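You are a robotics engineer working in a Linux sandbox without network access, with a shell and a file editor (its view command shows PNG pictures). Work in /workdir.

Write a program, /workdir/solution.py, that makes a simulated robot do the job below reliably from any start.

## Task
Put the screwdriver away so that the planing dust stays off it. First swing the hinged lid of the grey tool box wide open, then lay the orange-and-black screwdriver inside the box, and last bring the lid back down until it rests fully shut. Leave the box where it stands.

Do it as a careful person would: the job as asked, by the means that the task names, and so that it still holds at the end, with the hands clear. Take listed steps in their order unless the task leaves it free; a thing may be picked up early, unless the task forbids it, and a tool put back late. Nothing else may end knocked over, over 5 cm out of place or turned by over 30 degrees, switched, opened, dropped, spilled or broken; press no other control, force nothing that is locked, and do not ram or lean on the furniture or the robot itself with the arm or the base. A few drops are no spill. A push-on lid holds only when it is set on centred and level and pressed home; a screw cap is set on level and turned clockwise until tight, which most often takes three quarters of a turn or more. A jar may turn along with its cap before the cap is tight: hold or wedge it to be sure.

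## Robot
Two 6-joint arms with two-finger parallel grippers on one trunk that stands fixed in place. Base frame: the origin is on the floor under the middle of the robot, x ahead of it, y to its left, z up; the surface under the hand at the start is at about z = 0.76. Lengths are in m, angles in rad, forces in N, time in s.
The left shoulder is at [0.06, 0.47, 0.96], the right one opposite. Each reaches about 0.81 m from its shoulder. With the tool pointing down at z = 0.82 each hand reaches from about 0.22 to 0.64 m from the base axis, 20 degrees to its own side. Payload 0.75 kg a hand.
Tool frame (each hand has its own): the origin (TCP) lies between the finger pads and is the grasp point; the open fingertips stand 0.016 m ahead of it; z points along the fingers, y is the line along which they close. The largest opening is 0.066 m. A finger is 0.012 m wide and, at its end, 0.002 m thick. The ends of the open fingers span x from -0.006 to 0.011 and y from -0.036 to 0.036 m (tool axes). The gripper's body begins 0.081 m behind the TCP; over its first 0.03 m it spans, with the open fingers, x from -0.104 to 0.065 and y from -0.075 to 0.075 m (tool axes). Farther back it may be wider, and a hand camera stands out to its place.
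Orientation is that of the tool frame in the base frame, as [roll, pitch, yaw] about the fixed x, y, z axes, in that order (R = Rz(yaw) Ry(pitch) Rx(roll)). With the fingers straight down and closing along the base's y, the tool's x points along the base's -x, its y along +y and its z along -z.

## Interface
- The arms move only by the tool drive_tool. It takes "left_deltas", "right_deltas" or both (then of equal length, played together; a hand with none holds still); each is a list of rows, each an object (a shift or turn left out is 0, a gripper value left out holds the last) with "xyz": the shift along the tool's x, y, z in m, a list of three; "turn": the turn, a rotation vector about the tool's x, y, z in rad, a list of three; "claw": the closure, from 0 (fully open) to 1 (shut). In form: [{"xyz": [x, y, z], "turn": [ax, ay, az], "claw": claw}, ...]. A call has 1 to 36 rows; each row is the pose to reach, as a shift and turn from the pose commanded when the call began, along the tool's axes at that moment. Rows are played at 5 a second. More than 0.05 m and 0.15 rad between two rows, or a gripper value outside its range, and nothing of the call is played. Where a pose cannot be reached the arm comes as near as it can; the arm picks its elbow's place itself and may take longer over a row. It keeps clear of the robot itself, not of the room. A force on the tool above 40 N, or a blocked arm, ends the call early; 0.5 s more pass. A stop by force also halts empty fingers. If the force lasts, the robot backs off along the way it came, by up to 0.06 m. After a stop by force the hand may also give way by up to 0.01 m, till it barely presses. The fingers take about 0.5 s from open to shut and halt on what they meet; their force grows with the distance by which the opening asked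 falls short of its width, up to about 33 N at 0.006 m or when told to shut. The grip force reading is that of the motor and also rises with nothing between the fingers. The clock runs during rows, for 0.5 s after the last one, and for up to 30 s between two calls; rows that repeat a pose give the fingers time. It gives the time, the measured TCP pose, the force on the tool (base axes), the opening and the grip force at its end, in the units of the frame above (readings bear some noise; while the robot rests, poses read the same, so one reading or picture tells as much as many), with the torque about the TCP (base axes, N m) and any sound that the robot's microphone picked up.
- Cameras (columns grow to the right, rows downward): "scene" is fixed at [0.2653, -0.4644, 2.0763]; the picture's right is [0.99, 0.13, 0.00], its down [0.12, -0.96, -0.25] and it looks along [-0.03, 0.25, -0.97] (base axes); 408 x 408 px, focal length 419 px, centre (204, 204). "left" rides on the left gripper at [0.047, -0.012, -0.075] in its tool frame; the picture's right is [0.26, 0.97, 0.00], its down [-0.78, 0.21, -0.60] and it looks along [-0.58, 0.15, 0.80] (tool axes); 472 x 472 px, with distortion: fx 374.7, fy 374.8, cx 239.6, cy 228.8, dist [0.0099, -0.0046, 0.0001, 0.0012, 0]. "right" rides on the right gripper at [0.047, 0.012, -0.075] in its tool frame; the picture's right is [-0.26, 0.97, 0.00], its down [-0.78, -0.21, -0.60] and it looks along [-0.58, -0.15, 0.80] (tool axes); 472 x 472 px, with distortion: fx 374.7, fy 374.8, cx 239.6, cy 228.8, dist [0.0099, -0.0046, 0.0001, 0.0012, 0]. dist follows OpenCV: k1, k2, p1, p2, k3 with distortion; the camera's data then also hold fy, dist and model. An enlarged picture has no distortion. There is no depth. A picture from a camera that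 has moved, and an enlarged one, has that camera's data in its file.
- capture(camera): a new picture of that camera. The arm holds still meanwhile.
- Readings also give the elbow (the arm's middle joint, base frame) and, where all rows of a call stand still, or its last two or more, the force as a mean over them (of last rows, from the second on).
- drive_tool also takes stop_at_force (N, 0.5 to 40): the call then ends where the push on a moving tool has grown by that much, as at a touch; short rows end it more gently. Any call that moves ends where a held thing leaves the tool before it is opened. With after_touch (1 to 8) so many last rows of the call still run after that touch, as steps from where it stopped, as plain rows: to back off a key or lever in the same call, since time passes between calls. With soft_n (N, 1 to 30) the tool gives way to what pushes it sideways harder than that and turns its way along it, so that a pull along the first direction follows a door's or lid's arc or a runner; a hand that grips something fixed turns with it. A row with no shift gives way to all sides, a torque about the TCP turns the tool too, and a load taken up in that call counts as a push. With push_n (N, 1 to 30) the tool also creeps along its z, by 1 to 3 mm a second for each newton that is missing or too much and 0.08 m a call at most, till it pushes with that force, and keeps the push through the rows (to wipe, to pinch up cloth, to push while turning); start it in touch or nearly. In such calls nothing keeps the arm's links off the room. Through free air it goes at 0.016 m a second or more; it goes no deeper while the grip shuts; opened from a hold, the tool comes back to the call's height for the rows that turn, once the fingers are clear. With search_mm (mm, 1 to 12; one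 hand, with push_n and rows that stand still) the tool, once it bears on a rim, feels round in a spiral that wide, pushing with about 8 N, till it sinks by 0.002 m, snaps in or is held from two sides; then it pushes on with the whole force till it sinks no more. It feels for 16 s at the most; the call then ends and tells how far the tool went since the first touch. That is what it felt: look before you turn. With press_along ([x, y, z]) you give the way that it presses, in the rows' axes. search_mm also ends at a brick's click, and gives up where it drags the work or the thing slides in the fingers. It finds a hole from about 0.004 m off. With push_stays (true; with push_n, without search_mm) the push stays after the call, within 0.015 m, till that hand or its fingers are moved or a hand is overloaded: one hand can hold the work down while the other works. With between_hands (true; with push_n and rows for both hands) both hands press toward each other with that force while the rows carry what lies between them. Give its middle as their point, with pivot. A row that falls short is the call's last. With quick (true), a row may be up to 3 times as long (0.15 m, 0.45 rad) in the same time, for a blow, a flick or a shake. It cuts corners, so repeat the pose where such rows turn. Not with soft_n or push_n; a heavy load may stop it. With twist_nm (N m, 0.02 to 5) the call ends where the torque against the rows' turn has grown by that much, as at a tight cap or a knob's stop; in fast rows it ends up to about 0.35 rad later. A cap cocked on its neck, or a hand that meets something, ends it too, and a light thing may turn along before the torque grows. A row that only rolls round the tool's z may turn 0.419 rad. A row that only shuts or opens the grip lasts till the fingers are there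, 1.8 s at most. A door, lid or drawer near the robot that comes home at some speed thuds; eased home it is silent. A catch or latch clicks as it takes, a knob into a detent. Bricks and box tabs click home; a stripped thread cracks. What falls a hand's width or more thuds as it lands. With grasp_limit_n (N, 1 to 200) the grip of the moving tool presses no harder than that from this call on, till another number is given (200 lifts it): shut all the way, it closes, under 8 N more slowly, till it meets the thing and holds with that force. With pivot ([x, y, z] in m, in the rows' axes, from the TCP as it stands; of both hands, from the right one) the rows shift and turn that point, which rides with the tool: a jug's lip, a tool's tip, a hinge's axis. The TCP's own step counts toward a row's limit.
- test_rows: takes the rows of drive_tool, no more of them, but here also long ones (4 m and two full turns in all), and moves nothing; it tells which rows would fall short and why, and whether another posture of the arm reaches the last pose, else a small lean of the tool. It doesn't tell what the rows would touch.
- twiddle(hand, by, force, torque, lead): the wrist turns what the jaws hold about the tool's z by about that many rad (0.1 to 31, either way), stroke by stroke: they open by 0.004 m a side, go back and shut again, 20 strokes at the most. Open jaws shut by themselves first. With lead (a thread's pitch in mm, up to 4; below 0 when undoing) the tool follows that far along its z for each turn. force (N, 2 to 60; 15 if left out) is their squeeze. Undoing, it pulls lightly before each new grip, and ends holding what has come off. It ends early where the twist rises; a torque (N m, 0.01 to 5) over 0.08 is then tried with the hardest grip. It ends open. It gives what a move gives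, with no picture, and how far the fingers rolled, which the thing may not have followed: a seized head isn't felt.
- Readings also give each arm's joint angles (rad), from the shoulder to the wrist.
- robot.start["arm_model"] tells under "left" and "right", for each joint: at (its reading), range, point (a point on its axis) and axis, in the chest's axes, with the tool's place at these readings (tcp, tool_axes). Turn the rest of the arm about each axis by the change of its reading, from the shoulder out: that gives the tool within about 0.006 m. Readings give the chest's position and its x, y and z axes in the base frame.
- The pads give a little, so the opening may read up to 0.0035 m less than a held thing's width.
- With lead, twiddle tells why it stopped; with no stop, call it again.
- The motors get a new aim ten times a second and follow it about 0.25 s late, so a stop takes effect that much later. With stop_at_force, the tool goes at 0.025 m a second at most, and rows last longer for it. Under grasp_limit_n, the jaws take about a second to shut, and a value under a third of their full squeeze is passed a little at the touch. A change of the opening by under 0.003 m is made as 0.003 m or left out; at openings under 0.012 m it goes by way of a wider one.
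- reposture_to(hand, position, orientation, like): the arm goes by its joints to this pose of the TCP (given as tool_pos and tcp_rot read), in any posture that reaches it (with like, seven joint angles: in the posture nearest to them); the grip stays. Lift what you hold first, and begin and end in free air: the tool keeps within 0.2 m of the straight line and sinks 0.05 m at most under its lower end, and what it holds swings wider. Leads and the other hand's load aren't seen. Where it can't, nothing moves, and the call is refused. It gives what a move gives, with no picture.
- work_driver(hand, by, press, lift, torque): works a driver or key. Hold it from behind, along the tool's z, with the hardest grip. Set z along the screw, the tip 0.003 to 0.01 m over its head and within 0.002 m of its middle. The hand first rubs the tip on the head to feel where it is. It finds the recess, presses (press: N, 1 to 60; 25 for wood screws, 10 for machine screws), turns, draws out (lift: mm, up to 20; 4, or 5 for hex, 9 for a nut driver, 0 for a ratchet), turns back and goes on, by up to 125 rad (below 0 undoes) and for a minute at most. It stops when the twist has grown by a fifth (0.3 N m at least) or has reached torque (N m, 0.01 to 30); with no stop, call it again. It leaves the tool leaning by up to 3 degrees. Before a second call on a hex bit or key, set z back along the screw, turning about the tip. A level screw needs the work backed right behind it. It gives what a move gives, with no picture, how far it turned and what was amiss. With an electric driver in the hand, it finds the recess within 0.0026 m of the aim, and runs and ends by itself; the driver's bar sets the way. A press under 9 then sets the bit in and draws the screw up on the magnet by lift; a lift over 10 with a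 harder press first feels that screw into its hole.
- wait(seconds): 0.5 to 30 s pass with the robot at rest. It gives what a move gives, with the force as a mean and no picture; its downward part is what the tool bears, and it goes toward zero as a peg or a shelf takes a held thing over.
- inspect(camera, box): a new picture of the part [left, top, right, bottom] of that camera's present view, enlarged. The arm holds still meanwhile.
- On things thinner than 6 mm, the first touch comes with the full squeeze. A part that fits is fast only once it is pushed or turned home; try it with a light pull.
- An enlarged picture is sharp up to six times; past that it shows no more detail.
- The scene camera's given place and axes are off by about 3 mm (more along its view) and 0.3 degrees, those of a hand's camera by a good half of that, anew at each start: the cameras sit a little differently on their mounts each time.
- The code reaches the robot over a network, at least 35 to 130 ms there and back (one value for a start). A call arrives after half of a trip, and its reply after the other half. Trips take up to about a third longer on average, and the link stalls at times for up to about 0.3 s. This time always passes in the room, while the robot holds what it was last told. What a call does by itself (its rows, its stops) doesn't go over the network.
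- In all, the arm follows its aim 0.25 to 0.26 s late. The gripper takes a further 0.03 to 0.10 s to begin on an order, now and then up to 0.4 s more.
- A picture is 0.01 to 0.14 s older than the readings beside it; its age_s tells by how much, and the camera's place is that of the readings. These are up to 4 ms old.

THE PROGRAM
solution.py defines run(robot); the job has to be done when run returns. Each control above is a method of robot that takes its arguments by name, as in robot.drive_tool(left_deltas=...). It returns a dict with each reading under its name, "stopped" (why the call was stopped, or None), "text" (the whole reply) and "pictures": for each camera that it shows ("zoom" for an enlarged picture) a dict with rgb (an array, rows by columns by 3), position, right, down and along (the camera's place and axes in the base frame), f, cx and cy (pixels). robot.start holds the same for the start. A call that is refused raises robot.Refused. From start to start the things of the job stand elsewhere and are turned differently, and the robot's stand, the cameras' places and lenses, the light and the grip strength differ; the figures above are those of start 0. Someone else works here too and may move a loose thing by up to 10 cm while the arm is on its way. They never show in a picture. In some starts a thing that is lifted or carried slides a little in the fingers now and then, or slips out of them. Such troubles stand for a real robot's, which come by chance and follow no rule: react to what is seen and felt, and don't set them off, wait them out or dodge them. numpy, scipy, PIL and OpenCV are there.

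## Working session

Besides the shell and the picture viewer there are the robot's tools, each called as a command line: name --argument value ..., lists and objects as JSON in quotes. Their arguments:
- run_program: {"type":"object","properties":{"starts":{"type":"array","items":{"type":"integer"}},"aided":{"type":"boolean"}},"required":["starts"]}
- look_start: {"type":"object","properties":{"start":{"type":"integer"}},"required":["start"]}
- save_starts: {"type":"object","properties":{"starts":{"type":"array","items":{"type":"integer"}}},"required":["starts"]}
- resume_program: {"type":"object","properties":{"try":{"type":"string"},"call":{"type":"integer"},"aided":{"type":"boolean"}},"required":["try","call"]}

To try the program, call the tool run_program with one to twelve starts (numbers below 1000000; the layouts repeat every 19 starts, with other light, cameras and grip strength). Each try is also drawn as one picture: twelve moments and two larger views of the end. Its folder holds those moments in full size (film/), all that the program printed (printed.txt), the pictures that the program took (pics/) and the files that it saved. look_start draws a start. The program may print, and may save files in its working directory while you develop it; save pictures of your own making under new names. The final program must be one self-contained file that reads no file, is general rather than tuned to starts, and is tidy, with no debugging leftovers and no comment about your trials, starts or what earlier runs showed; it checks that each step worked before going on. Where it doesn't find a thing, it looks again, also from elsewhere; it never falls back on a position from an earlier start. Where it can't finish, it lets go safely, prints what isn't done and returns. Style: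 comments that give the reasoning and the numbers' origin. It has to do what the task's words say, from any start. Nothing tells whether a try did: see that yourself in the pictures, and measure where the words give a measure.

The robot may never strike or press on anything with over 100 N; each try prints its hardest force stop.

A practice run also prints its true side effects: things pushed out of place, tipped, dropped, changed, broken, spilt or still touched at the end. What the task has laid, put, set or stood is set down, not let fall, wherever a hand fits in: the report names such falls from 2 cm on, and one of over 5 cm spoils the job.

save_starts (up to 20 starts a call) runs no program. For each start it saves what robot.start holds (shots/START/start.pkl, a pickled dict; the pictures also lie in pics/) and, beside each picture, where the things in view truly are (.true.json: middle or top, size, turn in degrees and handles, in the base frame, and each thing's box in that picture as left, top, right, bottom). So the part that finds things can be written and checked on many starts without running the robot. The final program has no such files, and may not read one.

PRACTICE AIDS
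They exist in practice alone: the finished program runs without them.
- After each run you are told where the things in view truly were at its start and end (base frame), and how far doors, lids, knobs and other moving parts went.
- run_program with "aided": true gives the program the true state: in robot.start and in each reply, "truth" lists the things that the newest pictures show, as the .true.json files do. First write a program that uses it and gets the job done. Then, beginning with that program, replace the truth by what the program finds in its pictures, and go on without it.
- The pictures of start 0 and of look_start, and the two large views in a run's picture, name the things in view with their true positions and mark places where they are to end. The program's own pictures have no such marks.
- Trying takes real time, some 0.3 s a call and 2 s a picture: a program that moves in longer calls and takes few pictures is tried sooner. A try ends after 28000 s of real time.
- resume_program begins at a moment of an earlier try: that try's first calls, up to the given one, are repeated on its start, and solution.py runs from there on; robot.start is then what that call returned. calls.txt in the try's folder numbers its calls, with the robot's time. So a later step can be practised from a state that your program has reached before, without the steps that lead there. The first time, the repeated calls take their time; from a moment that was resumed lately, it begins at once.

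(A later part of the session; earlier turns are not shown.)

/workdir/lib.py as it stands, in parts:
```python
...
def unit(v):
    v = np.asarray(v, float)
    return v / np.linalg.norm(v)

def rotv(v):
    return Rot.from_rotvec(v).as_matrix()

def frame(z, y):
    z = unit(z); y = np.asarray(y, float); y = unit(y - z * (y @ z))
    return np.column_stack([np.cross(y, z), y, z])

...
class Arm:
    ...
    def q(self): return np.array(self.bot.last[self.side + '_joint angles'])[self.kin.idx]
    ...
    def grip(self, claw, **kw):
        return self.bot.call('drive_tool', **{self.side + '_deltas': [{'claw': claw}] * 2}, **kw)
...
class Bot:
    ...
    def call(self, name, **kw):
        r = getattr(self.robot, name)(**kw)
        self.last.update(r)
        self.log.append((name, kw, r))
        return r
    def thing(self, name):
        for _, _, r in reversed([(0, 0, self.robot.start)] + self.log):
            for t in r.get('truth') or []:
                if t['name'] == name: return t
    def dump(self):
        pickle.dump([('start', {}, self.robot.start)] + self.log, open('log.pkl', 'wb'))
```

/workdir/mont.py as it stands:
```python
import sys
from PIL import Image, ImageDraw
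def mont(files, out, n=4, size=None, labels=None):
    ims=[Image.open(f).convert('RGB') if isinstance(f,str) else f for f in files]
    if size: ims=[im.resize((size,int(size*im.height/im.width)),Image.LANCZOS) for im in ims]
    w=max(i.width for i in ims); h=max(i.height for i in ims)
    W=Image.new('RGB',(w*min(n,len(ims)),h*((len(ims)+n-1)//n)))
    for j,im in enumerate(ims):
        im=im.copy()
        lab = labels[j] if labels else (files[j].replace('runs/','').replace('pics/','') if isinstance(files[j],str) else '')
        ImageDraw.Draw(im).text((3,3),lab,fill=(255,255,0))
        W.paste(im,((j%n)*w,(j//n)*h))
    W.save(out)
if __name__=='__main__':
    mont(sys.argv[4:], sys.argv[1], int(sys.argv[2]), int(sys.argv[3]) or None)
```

View /workdir/view/m.png

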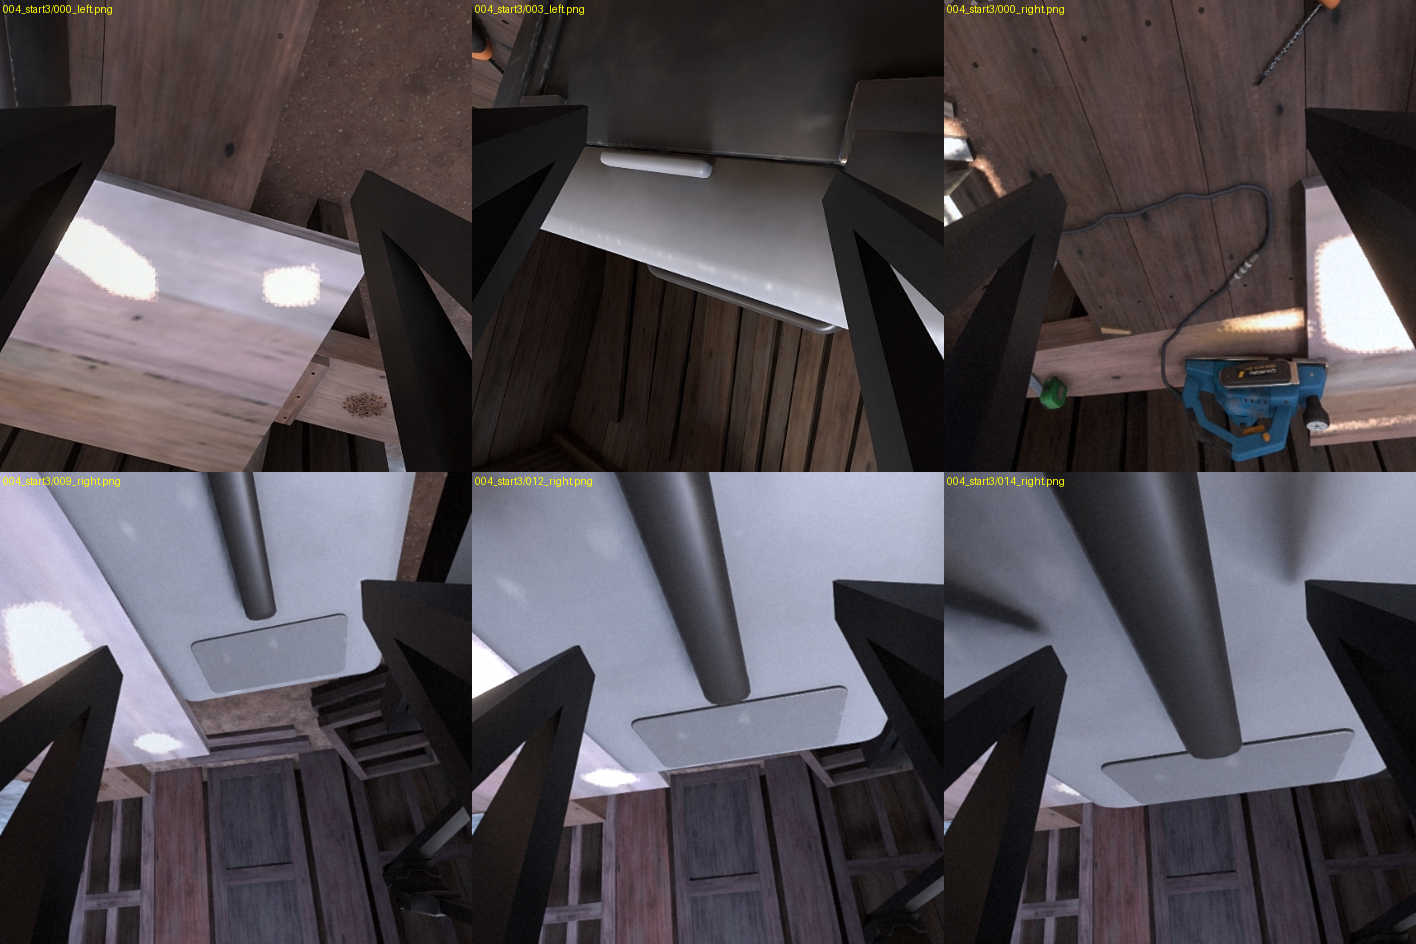

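View /workdir/runs/004_start3/film.png

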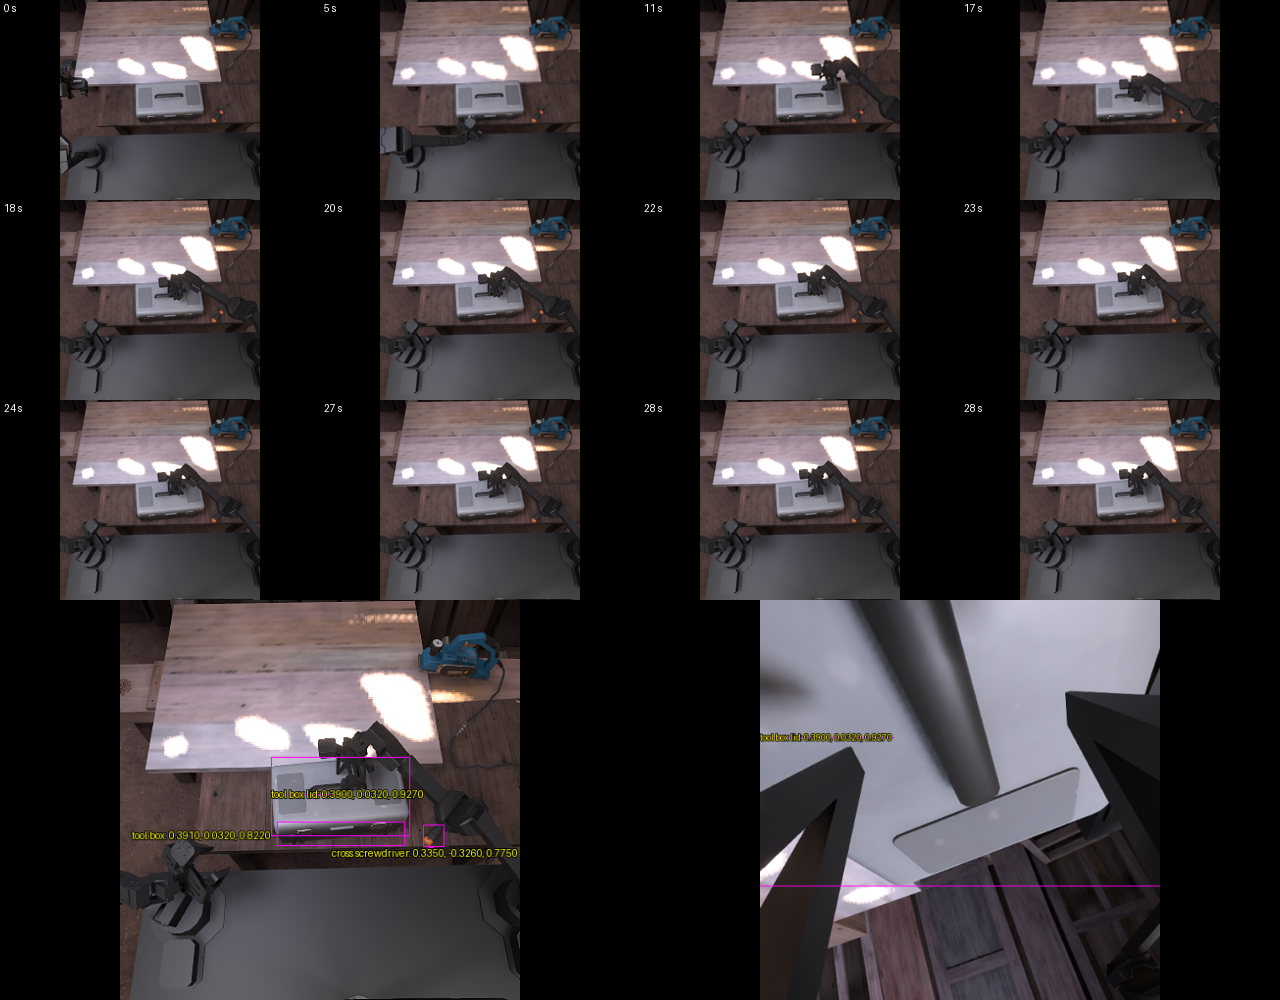

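```bash
cd /workdir; python3 -c "
import pickle
L=pickle.load(open('runs/004_start3/log.pkl','rb'))
for n,kw,r in L[:8]:
    print(n,[k for k in r if not k.startswith(('left_','right_'))], list(r.get('pictures',{})), [t['name'] for t in r.get('truth',[])])
for n,kw,r in L[13:20]:
    print(n, r.get('truth',[{}])[0].get('centre'))
print(L[16][2]['text'])
"
cat >> lib.py <<'EOF'

class Cmd(Arm):
    """keeps the commanded pose"""
    def __init__(self, bot, side):
        super().__init__(bot, side); self.sync()
    def sync(self):
        self.cp, self.cR = self.p, self.R
    def path(self, poses, step=0.03, turn=0.12, claw=None, hold=0, **kw):
        dense = []; pa, Ra = self.cp, self.cR
        for pb, Rb in poses:
            rv = Rot.from_matrix(Ra.T @ Rb).as_rotvec()
            n = max(1, int(np.ceil(max(np.linalg.norm(pb - pa) / step, np.linalg.norm(rv) / turn))))
            for k in range(1, n + 1):
                dense.append((pa + (pb - pa) * k / n, Ra @ rotv(rv * k / n)))
            pa, Ra = pb, Rb
        dense += [dense[-1]] * hold
        for i in range(0, len(dense), 36):
            part = dense[i:i + 36]
            pa, Ra = self.cp, self.cR
            rows = [{'xyz': (Ra.T @ (p - pa)).tolist(), 'turn': Rot.from_matrix(Ra.T @ R).as_rotvec().tolist()} for p, R in part]
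            if claw is not None:
                for r in rows: r['claw'] = claw
            r = self.bot.call('drive_tool', **{self.side + '_deltas': rows}, **kw)
            self.cp, self.cR = part[-1]
            if r['stopped']:
                self.sync(); break
        return r
    def go(self, p, R=None, **kw):
        return self.path([(np.asarray(p, float), self.cR if R is None else R)], **kw)
    def repose(self, p, R, like=None):
        r = super().repose(p, R, like); self.cp, self.cR = np.array(p), R
        return r
    def say(self, tag=''):
        print(tag, self.side[0], 't', self.bot.last['time_s'], 'p', self.p, 'cmd-p', ((self.cp - self.p) * 1000).round(1), 'rot', np.degrees(Rot.from_matrix(self.cR @ self.R.T).as_rotvec()).round(1), 'F', self.F, 'gap', self.gap, 'q', self.q.round(2), (self.bot.last['stopped'] or '')[:110])
EOF
cat > exp2.py <<'EOF'
def run(robot):
    b = Bot(robot); L, Rr = Cmd(b, 'left'), Cmd(b, 'right')
    lid = b.thing('tool box lid')
    piv = np.array(lid['pivot']); tab = np.array(lid['handles'][0]); c = np.array(lid['centre'])
    u = unit((piv - tab) * [1, 1, 0]); up = np.array([0, 0, 1.0]); a = np.cross(up, u)
    def state():
        b.call('capture', camera='scene'); l, x = b.thing('tool box lid'), b.thing('tool box')
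        print('    lid', l['now'], 'pivot', l['pivot'], 'box', x['centre'], x['yaw'], x['tilt'], x['foot_top_z'])
    h = c * [1, 1, 0] + up * 0.958 - a * 0.03
    R = frame(a * 0.9 - up + u * 0.2, -u)
    Rr.repose(h - R[:, 2] * 0.12, R); Rr.say()
    b.call('capture', camera='right')
    Rr.go(h - R[:, 2] * 0.05, R); Rr.say()
    b.call('capture', camera='right')
    Rr.go(h, R, step=0.01); Rr.say()
    b.call('capture', camera='right')
    r = Rr.grip(1.0); Rr.say()
    p0, R0 = Rr.cp, Rr.cR
    for dz in (0.008, 0.016, 0.024, 0.032, 0.04):
        r = Rr.go(p0 + up * dz + u * dz * 0.3, step=0.004, hold=2); Rr.say(str(dz))
        state()
    r = Rr.grip(0.0); Rr.say(); print([l for l in r['text'].split('\n') if not l.startswith(('left_','right_'))])
    b.call('wait', seconds=1)
    state()
    Rr.go(Rr.p - Rr.R[:, 2] * 0.1)
    state()
    b.dump()
EOF
cat lib.py exp2.py > solution.py
```

```text
start ['stopped', 'text', 'time_s', 'chest position', 'chest axes', 'truth', 'pictures', 'arm_model'] ['scene', 'right', 'left'] ['tool box lid', 'cross screwdriver', 'tool box']
drive_tool ['stopped', 'text', 'time_s', "left joints allow a turn about the tool's z of", 'chest position', 'chest axes', 'truth', 'pictures'] [] ['tool box lid', 'cross screwdriver', 'tool box']
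drive_tool ['stopped', 'text', 'time_s', "left joints allow a turn about the tool's z of", 'chest position', 'chest axes', 'truth', 'pictures'] [] ['tool box lid', 'cross screwdriver', 'tool box']
capture ['stopped', 'text', 'taken', 'truth', 'pictures'] ['left'] ['tool box lid', 'cross screwdriver', 'tool box']
test_rows ['stopped', 'text', 'left hand would fall short', 'truth', 'pictures'] [] ['tool box lid', 'cross screwdriver', 'tool box']
drive_tool ['stopped', 'text', 'time_s', "left joints allow a turn about the tool's z of", 'chest position', 'chest axes', 'truth', 'pictures'] [] ['tool box lid', 'cross screwdriver', 'tool box']
drive_tool ['stopped', 'text', 'time_s', "right joints allow a turn about the tool's z of", 'chest position', 'chest axes', 'truth', 'pictures'] [] ['tool box lid', 'cross screwdriver', 'tool box']
capture ['stopped', 'text', 'taken', 'truth', 'pictures'] ['right'] ['tool box lid', 'cross screwdriver', 'tool box']
drive_tool [0.378, 0.034, 0.927]
drive_tool [0.379, 0.035, 0.927]
capture [0.379, 0.035, 0.927]
drive_tool [0.388, 0.034, 0.927]
capture [0.388, 0.034, 0.927]
drive_tool [0.39, 0.034, 0.927]
capture [0.39, 0.034, 0.927]
time_s: 19.9
left_tool_pos: [0.1601, 0.3255, 1.0882]
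left_tcp_rot: [-3.135, 0.97, 2.309]
left_force: [3.6, -1.3, -1.5]
left_mean force: [1.43, -2.23, -1.86]
left_wrist_torque: [-0.17, 0.13, -0.33]
left_finger_gap: 0.066
left_gripper_force: 0.1
left_joint angles: [1.998, -1.234, 0.0, 2.515, -0.869, 1.415, 1.098]
left_elbow: [0.1689, 0.71, 1.1152]
right_tool_pos: [0.3908, 0.032, 0.9609]
right_tcp_rot: [2.988, 0.358, -1.59]
right_force: [-4.3, -6.2, -3.4]
right_mean force: [-24.4, -26.47, -16.66]
right_wrist_torque: [0.43, -0.25, -0.2]
right_finger_gap: 0.0221
right_gripper_force: 22.9
right_joint angles: [0.876, 0.848, 0.0, 0.614, 0.342, 1.497, -0.696]
right_elbow: [0.2289, -0.2669, 1.1139]
right joints allow a turn about the tool's z of: [3.665, -2.269]
chest position: [-0.0001, -0.0002, 0.9601]
chest axes: [[1.0, 0.0, 0.0001], [0.0, 1.0, 0.0001], [-0.0001, -0.0001, 1.0]]
stops so far: 1, the hardest at 40 N
stopped in row 6 (right hand): the force on the tool passed its limit at 40 N (the readings are from after the stop); the commanded pose is now the measured one
```

run_program --starts '[3,8,12]' --aided true

```text
start 3: the program ran to its end; ended at 20 s after 22 calls; force stops 0; side effects: none; picture: runs/005_start3/film.png
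truly, at the start (base frame, m): tool box lid middle [0.378, 0.034, 0.927], turned to -0.0 degrees (shut 0.0, open 105.0); cross screwdriver middle [0.335, -0.326, 0.775], turned -46.0 degrees; tool box middle [0.379, 0.034, 0.821], turned -88.0 degrees
truly, at the end (base frame, m): tool box lid middle [0.384, 0.035, 0.927], turned to -0.0 degrees (shut 0.0, open 105.0); cross screwdriver middle [0.335, -0.326, 0.775], turned -46.0 degrees; tool box middle [0.385, 0.035, 0.822], turned -89.0 degrees
truly, parts that move: tool box lid turns from 0 (shut) to 105 (open) degrees: -0 at the start, -0 to 0.1 on the way, -0 at the end
 r t 2.0 p [ 0.3658 -0.0778  1.0439] cmd-p [-1.3  1.8  2.3] rot [ 0.4 -0.2  0. ] F [1.7 0.1 6.8] gap 0.066 q [ 0.74  0.1   1.67  0.58  0.83 -1.09] 
 r t 3.3 p [ 0.3712 -0.0334  0.9865] cmd-p [1.8 4.1 8.3] rot [ 0.9 -0.8 -0. ] F [-10.   -9.8  -1.1] gap 0.066 q [ 0.81  0.27  1.63  0.61  0.7  -1.1 ] 
 r t 5.0 p [ 0.3796 -0.0006  0.9607] cmd-p [-0.5  4.6 -2.7] rot [ 0.  -0.3  0.4] F [ -7.8 -15.9   7. ] gap 0.066 q [ 0.85  0.38  1.56  0.63  0.63 -1.1 ] 
 r t 6.5 p [0.3791 0.002  0.958 ] cmd-p [0. 2. 0.] rot [ 0.1 -0.   0.1] F [-5.1 -8.8  6.5] gap 0.0228 q [ 0.86  0.39  1.55  0.62  0.62 -1.1 ] 
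0.008 r t 8.1 p [0.3791 0.002  0.9581] cmd-p [2.4 2.1 7.9] rot [ 0.9 -0.3  0. ] F [-11.8 -13.4  -1.8] gap 0.0228 q [ 0.86  0.4   1.54  0.6   0.64 -1.08] 
    lid -0.0 pivot [0.485, 0.041, 0.885] box [0.379, 0.038, 0.822] -88.0 0 [0.76, 0.883]
0.016 r t 9.8 p [0.3791 0.0021 0.9582] cmd-p [ 4.8  2.1 15.8] rot [ 1.7 -0.8 -0.5] F [-14.3 -12.8  -5.8] gap 0.0226 q [ 0.86  0.4   1.52  0.58  0.67 -1.06] 
    lid -0.0 pivot [0.485, 0.041, 0.885] box [0.379, 0.038, 0.822] -88.0 0 [0.76, 0.883]
0.024 r t 11.6 p [0.3792 0.0017 0.9584] cmd-p [ 7.1  2.6 23.6] rot [ 2.4 -1.3 -0.8] F [-15.3 -13.7 -10.7] gap 0.0225 q [ 0.86  0.41  1.5   0.56  0.7  -1.04] 
    lid 0.0 pivot [0.485, 0.041, 0.885] box [0.379, 0.037, 0.822] -88.0 0 [0.76, 0.883]
0.032 r t 13.2 p [0.3799 0.0003 0.9584] cmd-p [ 8.8  4.1 31.6] rot [ 3.3 -1.8 -1. ] F [-17.8 -16.8 -14.6] gap 0.0223 q [ 0.85  0.41  1.48  0.55  0.72 -1.03] 
    lid 0.1 pivot [0.486, 0.039, 0.885] box [0.38, 0.036, 0.822] -88.0 0 [0.76, 0.883]
0.04 r t 14.9 p [ 0.384  -0.0004  0.9638] cmd-p [ 7.1  4.9 34.2] rot [ 3.7 -1.8 -1. ] F [-17.5 -16.6 -16.4] gap 0.0223 q [ 0.85  0.42  1.46  0.53  0.75 -1.02] 
    lid 0.1 pivot [0.49, 0.036, 0.889] box [0.385, 0.032, 0.826] -89.0 1 [0.76, 0.892]
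 r t 16.5 p [0.3878 0.0027 0.9714] cmd-p [ 3.3  1.8 26.6] rot [ 2.3 -1.9 -0.4] F [ 0.4  0.1 -4.7] gap 0.066 q [ 0.84  0.42  1.44  0.55  0.75 -1.01] 
['time_s: 16.5', "right joints allow a turn about the tool's z of: [4.014, -1.92]", 'chest position: [0.0, -0.0001, 0.9601]', 'chest axes: [[1.0, 0.0, 0.0], [0.0, 1.0, 0.0], [0.0, 0.0, 1.0]]']
    lid -0.0 pivot [0.491, 0.037, 0.885] box [0.385, 0.035, 0.822] -89.0 0 [0.76, 0.883]
    lid -0.0 pivot [0.491, 0.037, 0.885] box [0.385, 0.035, 0.822] -89.0 0 [0.76, 0.883]

start 8: the program ran to its end; ended at 20 s after 22 calls; force stops 0; side effects: none; picture: runs/005_start8/film.png
truly, at the start (base frame, m): tool box lid middle [0.364, -0.022, 0.927], turned to -0.0 degrees (shut 0.0, open 105.0); cross screwdriver middle [0.313, -0.323, 0.775], turned -18.0 degrees; tool box middle [0.365, -0.022, 0.821], turned -87.0 degrees
truly, at the end (base frame, m): tool box lid middle [0.367, -0.013, 0.927], turned to -0.0 degrees (shut 0.0, open 105.0); cross screwdriver middle [0.313, -0.323, 0.775], turned -18.0 degrees; tool box middle [0.368, -0.013, 0.822], turned -87.0 degrees
truly, parts that move: tool box lid turns from 0 (shut) to 105 (open) degrees: -0 at the start, -0 to 0.1 on the way, -0 at the end
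 r t 2.3 p [ 0.3536 -0.1302  1.0309] cmd-p [-1.1 -2.  15.3] rot [ 1.6 -1.5 -0.4] F [14.1 11.4  2.8] gap 0.0659 q [ 0.65 -0.01  1.84  0.65  0.87 -1.24] 
 r t 3.6 p [ 0.3573 -0.0903  0.9873] cmd-p [2.9 4.9 7.5] rot [ 1.  -0.7 -0.1] F [-11.2 -11.4  -1.8] gap 0.0659 q [ 0.73  0.12  1.84  0.7   0.71 -1.27] 
 r t 5.3 p [ 0.3662 -0.0559  0.9672] cmd-p [-0.5  3.9 -9.2] rot [-0.8 -0.1  0.8] F [-10.  -15.6  12.1] gap 0.0659 q [ 0.78  0.22  1.78  0.76  0.62 -1.29] 
 r t 6.8 p [ 0.3711 -0.0546  0.9652] cmd-p [-5.4  2.6 -7.2] rot [-0.8  0.6  0.8] F [-1.2 -5.1 11. ] gap 0.0221 q [ 0.78  0.24  1.77  0.76  0.61 -1.31] 
0.008 r t 8.4 p [ 0.3705 -0.0548  0.9653] cmd-p [-2.4  3.   0.7] rot [-0.2  0.1  0.5] F [-6.8 -9.6  0.5] gap 0.0221 q [ 0.78  0.24  1.76  0.74  0.63 -1.28] 
    lid -0.0 pivot [0.473, -0.005, 0.885] box [0.367, -0.01, 0.822] -88.0 0 [0.76, 0.883]
0.016 r t 10.1 p [ 0.37   -0.0551  0.9654] cmd-p [0.5 3.4 8.6] rot [ 0.7 -0.5  0.2] F [-10.7  -9.1  -4. ] gap 0.0221 q [ 0.78  0.25  1.74  0.71  0.65 -1.26] 
    lid -0.0 pivot [0.473, -0.006, 0.885] box [0.367, -0.01, 0.822] -88.0 0 [0.76, 0.883]
0.024 r t 11.8 p [ 0.3694 -0.0555  0.9657] cmd-p [ 3.5  4.  16.3] rot [ 1.5 -1.2 -0.2] F [-13.2 -10.8  -9.2] gap 0.0221 q [ 0.78  0.25  1.73  0.69  0.68 -1.23] 
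    lid 0.0 pivot [0.472, -0.007, 0.885] box [0.366, -0.011, 0.822] -88.0 0 [0.76, 0.883]
0.032 r t 13.6 p [ 0.3692 -0.0558  0.966 ] cmd-p [ 6.1  4.4 24. ] rot [ 2.4 -1.8 -0.4] F [-15.1 -12.1 -13.6] gap 0.0218 q [ 0.78  0.26  1.71  0.66  0.7  -1.21] 
    lid 0.1 pivot [0.472, -0.008, 0.885] box [0.366, -0.012, 0.822] -88.0 0 [0.76, 0.883]
0.04 r t 15.3 p [ 0.3709 -0.0566  0.9682] cmd-p [ 6.8  5.3 29.8] rot [ 3.1 -2.  -0.9] F [-17.  -13.8 -16.4] gap 0.0218 q [ 0.77  0.26  1.69  0.64  0.73 -1.19] 
    lid 0.1 pivot [0.473, -0.009, 0.886] box [0.368, -0.014, 0.823] -87.0 1 [0.76, 0.887]
 r t 16.8 p [ 0.3749 -0.0529  0.9763] cmd-p [ 2.8  1.6 21.7] rot [ 2.1 -1.8 -0.1] F [-1.1 -2.1 -5.3] gap 0.0659 q [ 0.77  0.26  1.67  0.65  0.73 -1.18] 
['time_s: 16.8', "right joints allow a turn about the tool's z of: [4.189, -1.745]", 'chest position: [0.0001, 0.0001, 0.96]', 'chest axes: [[1.0, 0.0, 0.0], [0.0, 1.0, 0.0], [0.0, 0.0, 1.0]]']
    lid -0.0 pivot [0.474, -0.008, 0.885] box [0.368, -0.013, 0.822] -87.0 0 [0.76, 0.883]
    lid -0.0 pivot [0.474, -0.008, 0.885] box [0.368, -0.013, 0.822] -87.0 0 [0.76, 0.883]

start 12: the program ran to its end; ended at 18 s after 22 calls; force stops 0; side effects: none; picture: runs/005_start12/film.png
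truly, at the start (base frame, m): tool box lid middle [0.304, 0.051, 0.927], turned to -0.0 degrees (shut 0.0, open 105.0); cross screwdriver middle [0.287, -0.301, 0.775], turned -33.0 degrees; tool box middle [0.305, 0.051, 0.821], turned -91.0 degrees
truly, at the end (base frame, m): tool box lid middle [0.311, 0.062, 0.927], turned to -0.0 degrees (shut 0.0, open 105.0); cross screwdriver middle [0.287, -0.301, 0.775], turned -33.0 degrees; tool box middle [0.312, 0.062, 0.822], turned -92.0 degrees
truly, parts that move: tool box lid turns from 0 (shut) to 105 (open) degrees: -0 at the start, -0 to 0.1 on the way, -0 at the end
 r t 2.1 p [ 0.2854 -0.0597  1.0454] cmd-p [-1.1  1.6  0.8] rot [0.6 0.  0.3] F [0.9 0.8 7.2] gap 0.0661 q [ 0.97 -0.04  1.84  0.39  0.67 -0.74] 
 r t 3.3 p [ 0.2919 -0.0182  0.9874] cmd-p [3.6 6.3 7.4] rot [ 1.4 -0.5  0.1] F [ -6.8 -12.4  -0.9] gap 0.0661 q [ 1.02  0.14  1.8   0.41  0.54 -0.76] 
 r t 4.9 p [0.3033 0.0187 0.9699] cmd-p [  0.1   2.3 -11.9] rot [-1.  -0.   0.9] F [ -8.  -17.4  13.1] gap 0.0658 q [ 1.04  0.27  1.71  0.45  0.46 -0.77] 
 r t 6.3 p [0.3079 0.0194 0.967 ] cmd-p [-4.5  1.6 -9. ] rot [-1.1  0.7  0.5] F [ -5.6 -11.8   7.6] gap 0.0223 q [ 1.03  0.28  1.71  0.47  0.45 -0.81] 
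0.008 r t 7.8 p [0.3078 0.0196 0.9671] cmd-p [-2.   1.4 -1.1] rot [-0.4  0.1  0.2] F [ -6.3 -11.7   2.2] gap 0.0223 q [ 1.03  0.28  1.69  0.45  0.48 -0.79] 
    lid -0.0 pivot [0.417, 0.063, 0.885] box [0.311, 0.067, 0.822] -92.0 0 [0.76, 0.883]
0.016 r t 9.4 p [0.3075 0.0192 0.9671] cmd-p [0.7 1.7 6.9] rot [ 0.6 -0.4 -0.1] F [ -8.4 -12.4  -1.8] gap 0.0223 q [ 1.03  0.29  1.68  0.43  0.51 -0.78] 
    lid -0.0 pivot [0.417, 0.063, 0.885] box [0.311, 0.066, 0.822] -92.0 0 [0.76, 0.883]
0.024 r t 11.0 p [0.3071 0.0186 0.9673] cmd-p [ 3.5  2.3 14.7] rot [ 1.4 -0.9 -0.3] F [ -9.3 -11.   -6.4] gap 0.0223 q [ 1.03  0.29  1.66  0.42  0.54 -0.76] 
    lid -0.0 pivot [0.417, 0.062, 0.885] box [0.311, 0.065, 0.822] -92.0 0 [0.76, 0.883]
0.032 r t 12.6 p [0.3069 0.0176 0.9678] cmd-p [ 6.1  3.2 22.2] rot [ 2.5 -1.5 -0.4] F [-11.7 -13.8 -11.3] gap 0.0223 q [ 1.02  0.3   1.64  0.4   0.57 -0.74] 
    lid 0.0 pivot [0.417, 0.061, 0.885] box [0.311, 0.064, 0.822] -92.0 0 [0.76, 0.883]
0.04 r t 14.2 p [0.3081 0.0157 0.9678] cmd-p [ 7.3  5.1 30.2] rot [ 3.3 -1.9 -0.6] F [-11.1 -14.4 -14.5] gap 0.0223 q [ 1.02  0.3   1.64  0.39  0.59 -0.74] 
    lid 0.1 pivot [0.417, 0.059, 0.885] box [0.312, 0.062, 0.822] -92.0 0 [0.76, 0.883]
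 r t 15.3 p [0.3123 0.0182 0.9741] cmd-p [ 3.1  2.6 23.9] rot [ 2.5 -1.3 -0.3] F [-3.3 -4.  -6.4] gap 0.0655 q [ 1.02  0.3   1.62  0.39  0.59 -0.73] 
['time_s: 15.3', "right joints allow a turn about the tool's z of: [3.665, -2.269]", 'chest position: [0.0001, -0.0001, 0.9601]', 'chest axes: [[1.0, 0.0, 0.0], [0.0, 1.0, 0.0], [0.0, 0.0, 1.0]]']
    lid -0.0 pivot [0.417, 0.059, 0.885] box [0.312, 0.062, 0.822] -92.0 0 [0.76, 0.883]
    lid -0.0 pivot [0.417, 0.059, 0.885] box [0.312, 0.062, 0.822] -92.0 0 [0.76, 0.883]
```

```bash
cd /workdir; python3 mont.py view/m.png 3 0 $(ls runs/005_start8/pics/*right.png | tail -3) $(ls runs/005_start12/pics/*right.png | tail -3)
cat > exp3.py <<'EOF'
def run(robot):
    b = Bot(robot); L, Rr = Cmd(b, 'left'), Cmd(b, 'right')
    lid = b.thing('tool box lid')
    piv = np.array(lid['pivot']); tab = np.array(lid['handles'][0]); c = np.array(lid['centre'])
    u = unit((piv - tab) * [1, 1, 0]); up = np.array([0, 0, 1.0]); a = np.cross(up, u)
    def state():
        l, x = b.thing('tool box lid'), b.thing('tool box')
        print('    lid', l['now'], 'pivot', l['pivot'], 'box', x['centre'], x['yaw'], x['tilt'], x['foot_top_z'], [l for l in b.last['text'].split('\n') if 'sound' in l or 'heard' in l])
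    z = unit(u * 0.75 - a * 0.66 - up * 0.12)
    R = frame(z, -up)
    if R[:, 0] @ u > 0: R = frame(z, up)
    print('x axis', R[:, 0], 'y', R[:, 1])
    ydown = R[:, 1] * np.sign(-R[2, 1])
    def tcp(tip): return tip - z * 0.016 - ydown * 0.033
    tip = tab - up * 0.010
    L.repose(tcp(tip) - z * 0.08 + up * 0.12, R); L.say()
    L.go(tcp(tip) - z * 0.08, R); L.say()
    b.call('capture', camera='left')
    L.go(tcp(tip) - z * 0.03, R); L.say()
    b.call('capture', camera='left')
    L.go(tcp(tip) - z * 0.01, R, step=0.005); L.say(); state()
    b.call('capture', camera='left')
    L.go(tcp(tip) + z * 0.003, R, step=0.005); L.say(); state()
    b.call('capture', camera='left')
    p0 = L.cp
    for dz in (0.01, 0.02, 0.03, 0.04, 0.05, 0.06):
        r = L.go(p0 + up * dz, step=0.004, hold=2); L.say(str(dz))
        state()
        if dz in (0.02, 0.04, 0.06): b.call('capture', camera='left')
    L.go(L.cp - z * 0.06, step=0.01); L.say(); state()
    b.call('wait', seconds=2); state()
    b.call('capture', camera='left')
    b.dump()
EOF
cat lib.py exp3.py > solution.py
```

```text
(no output)
```

View /workdir/view/m.png

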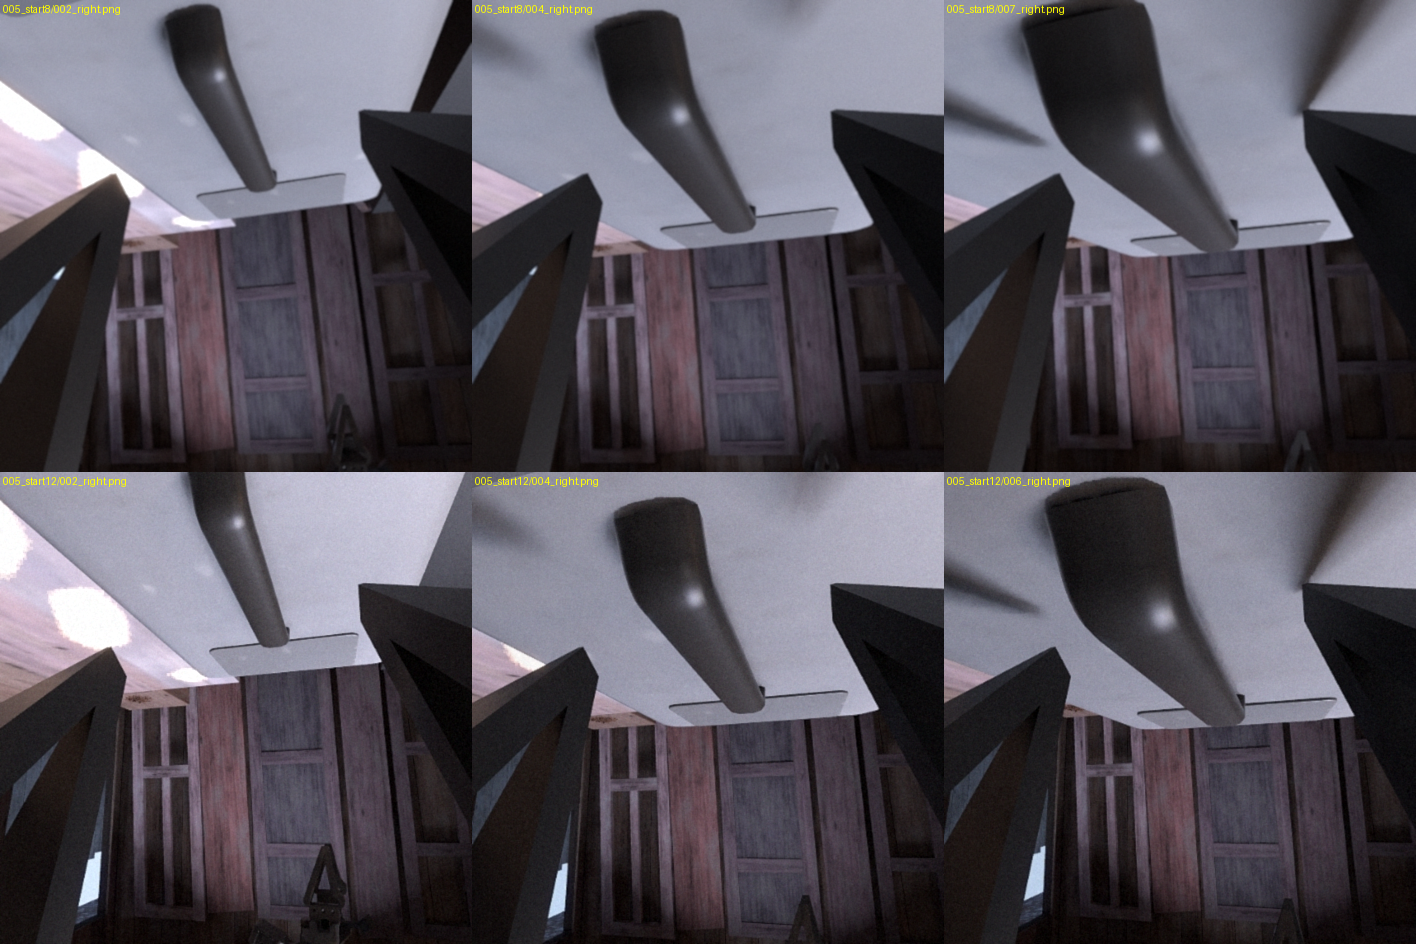

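run_program --starts '[3,8]' --aided true

```text
start 3: the program ran to its end; ended at 23 s after 21 calls; force stops 0; side effects: none; picture: runs/006_start3/film.png
truly, at the start (base frame, m): tool box lid middle [0.378, 0.034, 0.927], turned to -0.0 degrees (shut 0.0, open 105.0); cross screwdriver middle [0.335, -0.326, 0.775], turned -46.0 degrees; tool box middle [0.379, 0.034, 0.821], turned -88.0 degrees
truly, at the end (base frame, m): tool box lid middle [0.405, 0.021, 0.927], turned to -0.0 degrees (shut 0.0, open 105.0); cross screwdriver middle [0.335, -0.326, 0.775], turned -46.0 degrees; tool box middle [0.406, 0.021, 0.822], turned -87.0 degrees
truly, parts that move: tool box lid turns from 0 (shut) to 105 (open) degrees: -0 at the start, -0 to -0 on the way, -0 at the end
5.7] gap 0.066 q [ 1.62  0.31  2.46 -2.14  1.23 -1.88] 
 l t 5.5 p [0.2352 0.0604 0.9142] cmd-p [ 4.5 -4.   4.1] rot [-0.6 -0.3  0.3] F [-6.2 13.8  6.1] gap 0.0658 q [ 1.49  0.38  2.36 -2.26  1.17 -1.89] 
 l t 7.0 p [0.2503 0.0461 0.9117] cmd-p [ 4.7 -2.3  4.2] rot [-0.5 -0.3  0.5] F [-6.4 13.4  6. ] gap 0.066 q [ 1.44  0.42  2.3  -2.3   1.14 -1.89] 
    lid -0.0 pivot [0.501, 0.031, 0.884] box [0.396, 0.026, 0.821] -88.0 0 [0.76, 0.883] []
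 l t 8.3 p [0.26   0.0384 0.9118] cmd-p [ 5.  -2.7  2.5] rot [-0.4 -0.2  0.5] F [-8.5 13.6  6.8] gap 0.066 q [ 1.42  0.43  2.26 -2.33  1.12 -1.9 ] 
    lid -0.0 pivot [0.511, 0.026, 0.885] box [0.405, 0.021, 0.822] -87.0 0 [0.76, 0.883] []
0.01 l t 10.0 p [0.2605 0.0376 0.9119] cmd-p [ 4.5 -1.9 12.4] rot [-1.3 -0.3  0.6] F [-6.3  7.1 -3.3] gap 0.066 q [ 1.41  0.43  2.26 -2.32  1.1  -1.92] 
    lid -0.0 pivot [0.512, 0.026, 0.885] box [0.406, 0.021, 0.822] -87.0 0 [0.76, 0.883] []
0.02 l t 11.6 p [0.2614 0.0379 0.9137] cmd-p [ 3.6 -2.2 20.6] rot [-2.3 -0.7  0.4] F [ -2.4  -0.6 -12.4] gap 0.066 q [ 1.41  0.41  2.26 -2.3   1.08 -1.95] 
    lid -0.0 pivot [0.512, 0.026, 0.885] box [0.406, 0.021, 0.822] -87.0 0 [0.76, 0.883] []
0.03 l t 13.3 p [0.2622 0.0381 0.9233] cmd-p [ 2.8 -2.4 21. ] rot [-2.6 -0.8  0.3] F [ -1.5  -0.2 -12.2] gap 0.066 q [ 1.41  0.38  2.26 -2.29  1.05 -1.98] 
    lid -0.0 pivot [0.512, 0.026, 0.885] box [0.406, 0.021, 0.822] -87.0 0 [0.76, 0.883] []
0.04 l t 14.9 p [0.2639 0.0381 0.9358] cmd-p [ 1.1 -2.4 18.5] rot [-2.2 -0.6  0.1] F [-2.   2.2 -9.1] gap 0.066 q [ 1.41  0.34  2.26 -2.27  1.03 -2.  ] 
    lid -0.0 pivot [0.512, 0.026, 0.885] box [0.406, 0.021, 0.822] -87.0 0 [0.76, 0.883] []
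0.05 l t 16.7 p [0.264  0.0379 0.9453] cmd-p [ 1.  -2.2 19. ] rot [-2.2 -0.6  0.2] F [-1.4  2.4 -9.9] gap 0.066 q [ 1.41  0.31  2.26 -2.26  1.01 -2.03] 
    lid -0.0 pivot [0.512, 0.026, 0.885] box [0.406, 0.021, 0.822] -87.0 0 [0.76, 0.883] []
0.06 l t 18.3 p [0.2641 0.0387 0.9552] cmd-p [ 0.9 -3.  19.1] rot [-2.3 -0.6  0.1] F [ -1.3   2.7 -10.3] gap 0.066 q [ 1.41  0.28  2.26 -2.24  0.99 -2.06] 
    lid -0.0 pivot [0.512, 0.026, 0.885] box [0.406, 0.021, 0.822] -87.0 0 [0.76, 0.883] []
 l t 20.2 p [0.2198 0.0729 0.9691] cmd-p [-0.9  0.4 12.4] rot [-1.6 -0.5 -0. ] F [  2.7 -13.   -5.9] gap 0.066 q [ 1.55  0.16  2.4  -2.12  1.08 -2.09] 
    lid -0.0 pivot [0.512, 0.026, 0.885] box [0.406, 0.021, 0.822] -87.0 0 [0.76, 0.883] []
    lid -0.0 pivot [0.512, 0.026, 0.885] box [0.406, 0.021, 0.822] -87.0 0 [0.76, 0.883] []

start 8: the program ran to its end; ended at 23 s after 21 calls; force stops 0; side effects: tool box was pushed out of place; tool box lid is still touched; picture: runs/006_start8/film.png
truly, at the start (base frame, m): tool box lid middle [0.364, -0.022, 0.927], turned to -0.0 degrees (shut 0.0, open 105.0); cross screwdriver middle [0.313, -0.323, 0.775], turned -18.0 degrees; tool box middle [0.365, -0.022, 0.821], turned -87.0 degrees
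truly, at the end (base frame, m): tool box lid middle [0.335, -0.002, 0.938], turned to 0.1 degrees (shut 0.0, open 105.0); cross screwdriver middle [0.313, -0.323, 0.775], turned -18.0 degrees; tool box middle [0.323, -0.002, 0.833], turned -90.0 degrees
truly, parts that move: tool box lid turns from 0 (shut) to 105 (open) degrees: -0 at the start, -0 to 0.1 on the way, 0.1 at the end
 
 l t 5.3 p [0.2236 0.0032 0.9132] cmd-p [ 1.6 -5.4  5.1] rot [-0.4 -0.4 -0.4] F [-0.9 13.   5.5] gap 0.0659 q [ 1.55  0.49  2.12 -2.12  1.13 -2.03] 
 l t 6.8 p [ 0.235  -0.0117  0.9107] cmd-p [ 5.8 -2.8  5.2] rot [-0.5 -0.2  0.4] F [-5.6 14.5  5.7] gap 0.0659 q [ 1.52  0.52  2.07 -2.16  1.1  -2.04] 
    lid -0.0 pivot [0.474, -0.018, 0.885] box [0.368, -0.024, 0.822] -87.0 0 [0.76, 0.883] []
 l t 8.2 p [ 0.2443 -0.0207  0.9095] cmd-p [ 6.6 -1.8  4.8] rot [-0.4 -0.1  0.6] F [-6.6 16.   6.9] gap 0.0659 q [ 1.49  0.54  2.03 -2.18  1.08 -2.04] 
    lid -0.0 pivot [0.483, -0.022, 0.885] box [0.377, -0.029, 0.822] -86.0 0 [0.76, 0.883] []
0.01 l t 9.9 p [ 0.2448 -0.0212  0.9071] cmd-p [ 6.1 -1.3 17.2] rot [-1.9  0.   0.8] F [-5.5  6.3 -6.1] gap 0.0659 q [ 1.49  0.54  2.03 -2.17  1.06 -2.07] 
    lid -0.0 pivot [0.484, -0.022, 0.885] box [0.378, -0.029, 0.822] -86.0 0 [0.76, 0.883] []
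0.02 l t 11.5 p [ 0.2451 -0.0203  0.9089] cmd-p [ 5.8 -2.2 25.4] rot [-2.8 -0.4  0.6] F [ -3.1  -3.9 -12.6] gap 0.0656 q [ 1.49  0.53  2.03 -2.15  1.04 -2.09] 
    lid -0.0 pivot [0.484, -0.022, 0.885] box [0.378, -0.029, 0.822] -86.0 0 [0.76, 0.883] []
0.03 l t 13.2 p [ 0.249  -0.0202  0.9205] cmd-p [ 1.9 -2.3 23.8] rot [-2.5 -0.6  0.1] F [ -1.2  -2.6 -10.6] gap 0.0659 q [ 1.48  0.5   2.02 -2.14  1.02 -2.12] 
    lid -0.0 pivot [0.484, -0.022, 0.885] box [0.378, -0.029, 0.822] -86.0 0 [0.76, 0.883] []
0.04 l t 14.8 p [ 0.2492 -0.0196  0.9241] cmd-p [ 1.7 -2.9 30.2] rot [-3.1 -1.   0.1] F [ -1.5  -4.2 -14.6] gap 0.0659 q [ 1.48  0.48  2.02 -2.12  1.   -2.14] 
    lid 0.0 pivot [0.484, -0.022, 0.885] box [0.378, -0.029, 0.822] -86.0 0 [0.76, 0.883] []
0.05 l t 16.5 p [ 0.2495 -0.0184  0.9251] cmd-p [ 1.4 -4.1 39.2] rot [-4.1 -1.5 -0. ] F [  0.1  -7.8 -20.9] gap 0.0659 q [ 1.48  0.47  2.02 -2.11  0.99 -2.17] 
    lid 0.1 pivot [0.484, -0.021, 0.884] box [0.378, -0.028, 0.822] -86.0 0 [0.76, 0.883] []
0.06 l t 18.1 p [ 0.2519 -0.0174  0.9335] cmd-p [-1.  -5.1 40.8] rot [-4.5 -1.4 -0.4] F [  2.5  -7.3 -21.6] gap 0.0659 q [ 1.47  0.44  2.02 -2.09  0.97 -2.2 ] 
    lid 0.1 pivot [0.485, -0.02, 0.884] box [0.377, -0.027, 0.826] -86.0 2 [0.76, 0.891] []
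 l t 20.0 p [0.2065 0.0149 0.949 ] cmd-p [-2.4 -0.6 32.5] rot [-3.6 -1.3 -0.4] F [  3.1 -18.6 -19.6] gap 0.0659 q [ 1.6   0.34  2.16 -1.99  1.06 -2.2 ] 
    lid 0.1 pivot [0.437, -0.002, 0.883] box [0.324, -0.003, 0.833] -90.0 7 [0.759, 0.906] []
    lid 0.1 pivot [0.436, -0.002, 0.883] box [0.323, -0.002, 0.833] -90.0 7 [0.759, 0.906] []
```

```bash
cd /workdir; head -5 runs/006_start3/printed.txt; python3 mont.py view/m.png 4 400 $(ls runs/006_start3/pics/*left.png | tail -8) $(ls runs/006_start8/pics/*left.png | tail -8)
```

```text
x axis [-0.632 -0.775  0.   ] y [-0.0924  0.0754 -0.9929]
 l t 2.9 p [0.2033 0.0886 1.0442] cmd-p [-2.1 -0.8  0. ] rot [ 0.7 -0.6 -0.5] F [-0.8 -3.   6.3] gap 0.066 q [ 1.61 -0.1   2.38 -1.92  1.02 -2.35] 
 l t 4.4 p [0.2011 0.088  0.9232] cmd-p [ 0.1 -0.2  1. ] rot [-0.1 -0.4  0.1] F [-1.3 -2.8  5.7] gap 0.066 q [ 1.62  0.31  2.46 -2.14  1.23 -1.88] 
 l t 5.5 p [0.2352 0.0604 0.9142] cmd-p [ 4.5 -4.   4.1] rot [-0.6 -0.3  0.3] F [-6.2 13.8  6.1] gap 0.0658 q [ 1.49  0.38  2.36 -2.26  1.17 -1.89] 
 l t 7.0 p [0.2503 0.0461 0.9117] cmd-p [ 4.7 -2.3  4.2] rot [-0.5 -0.3  0.5] F [-6.4 13.4  6. ] gap 0.066 q [ 1.44  0.42  2.3  -2.3   1.14 -1.89] 
```

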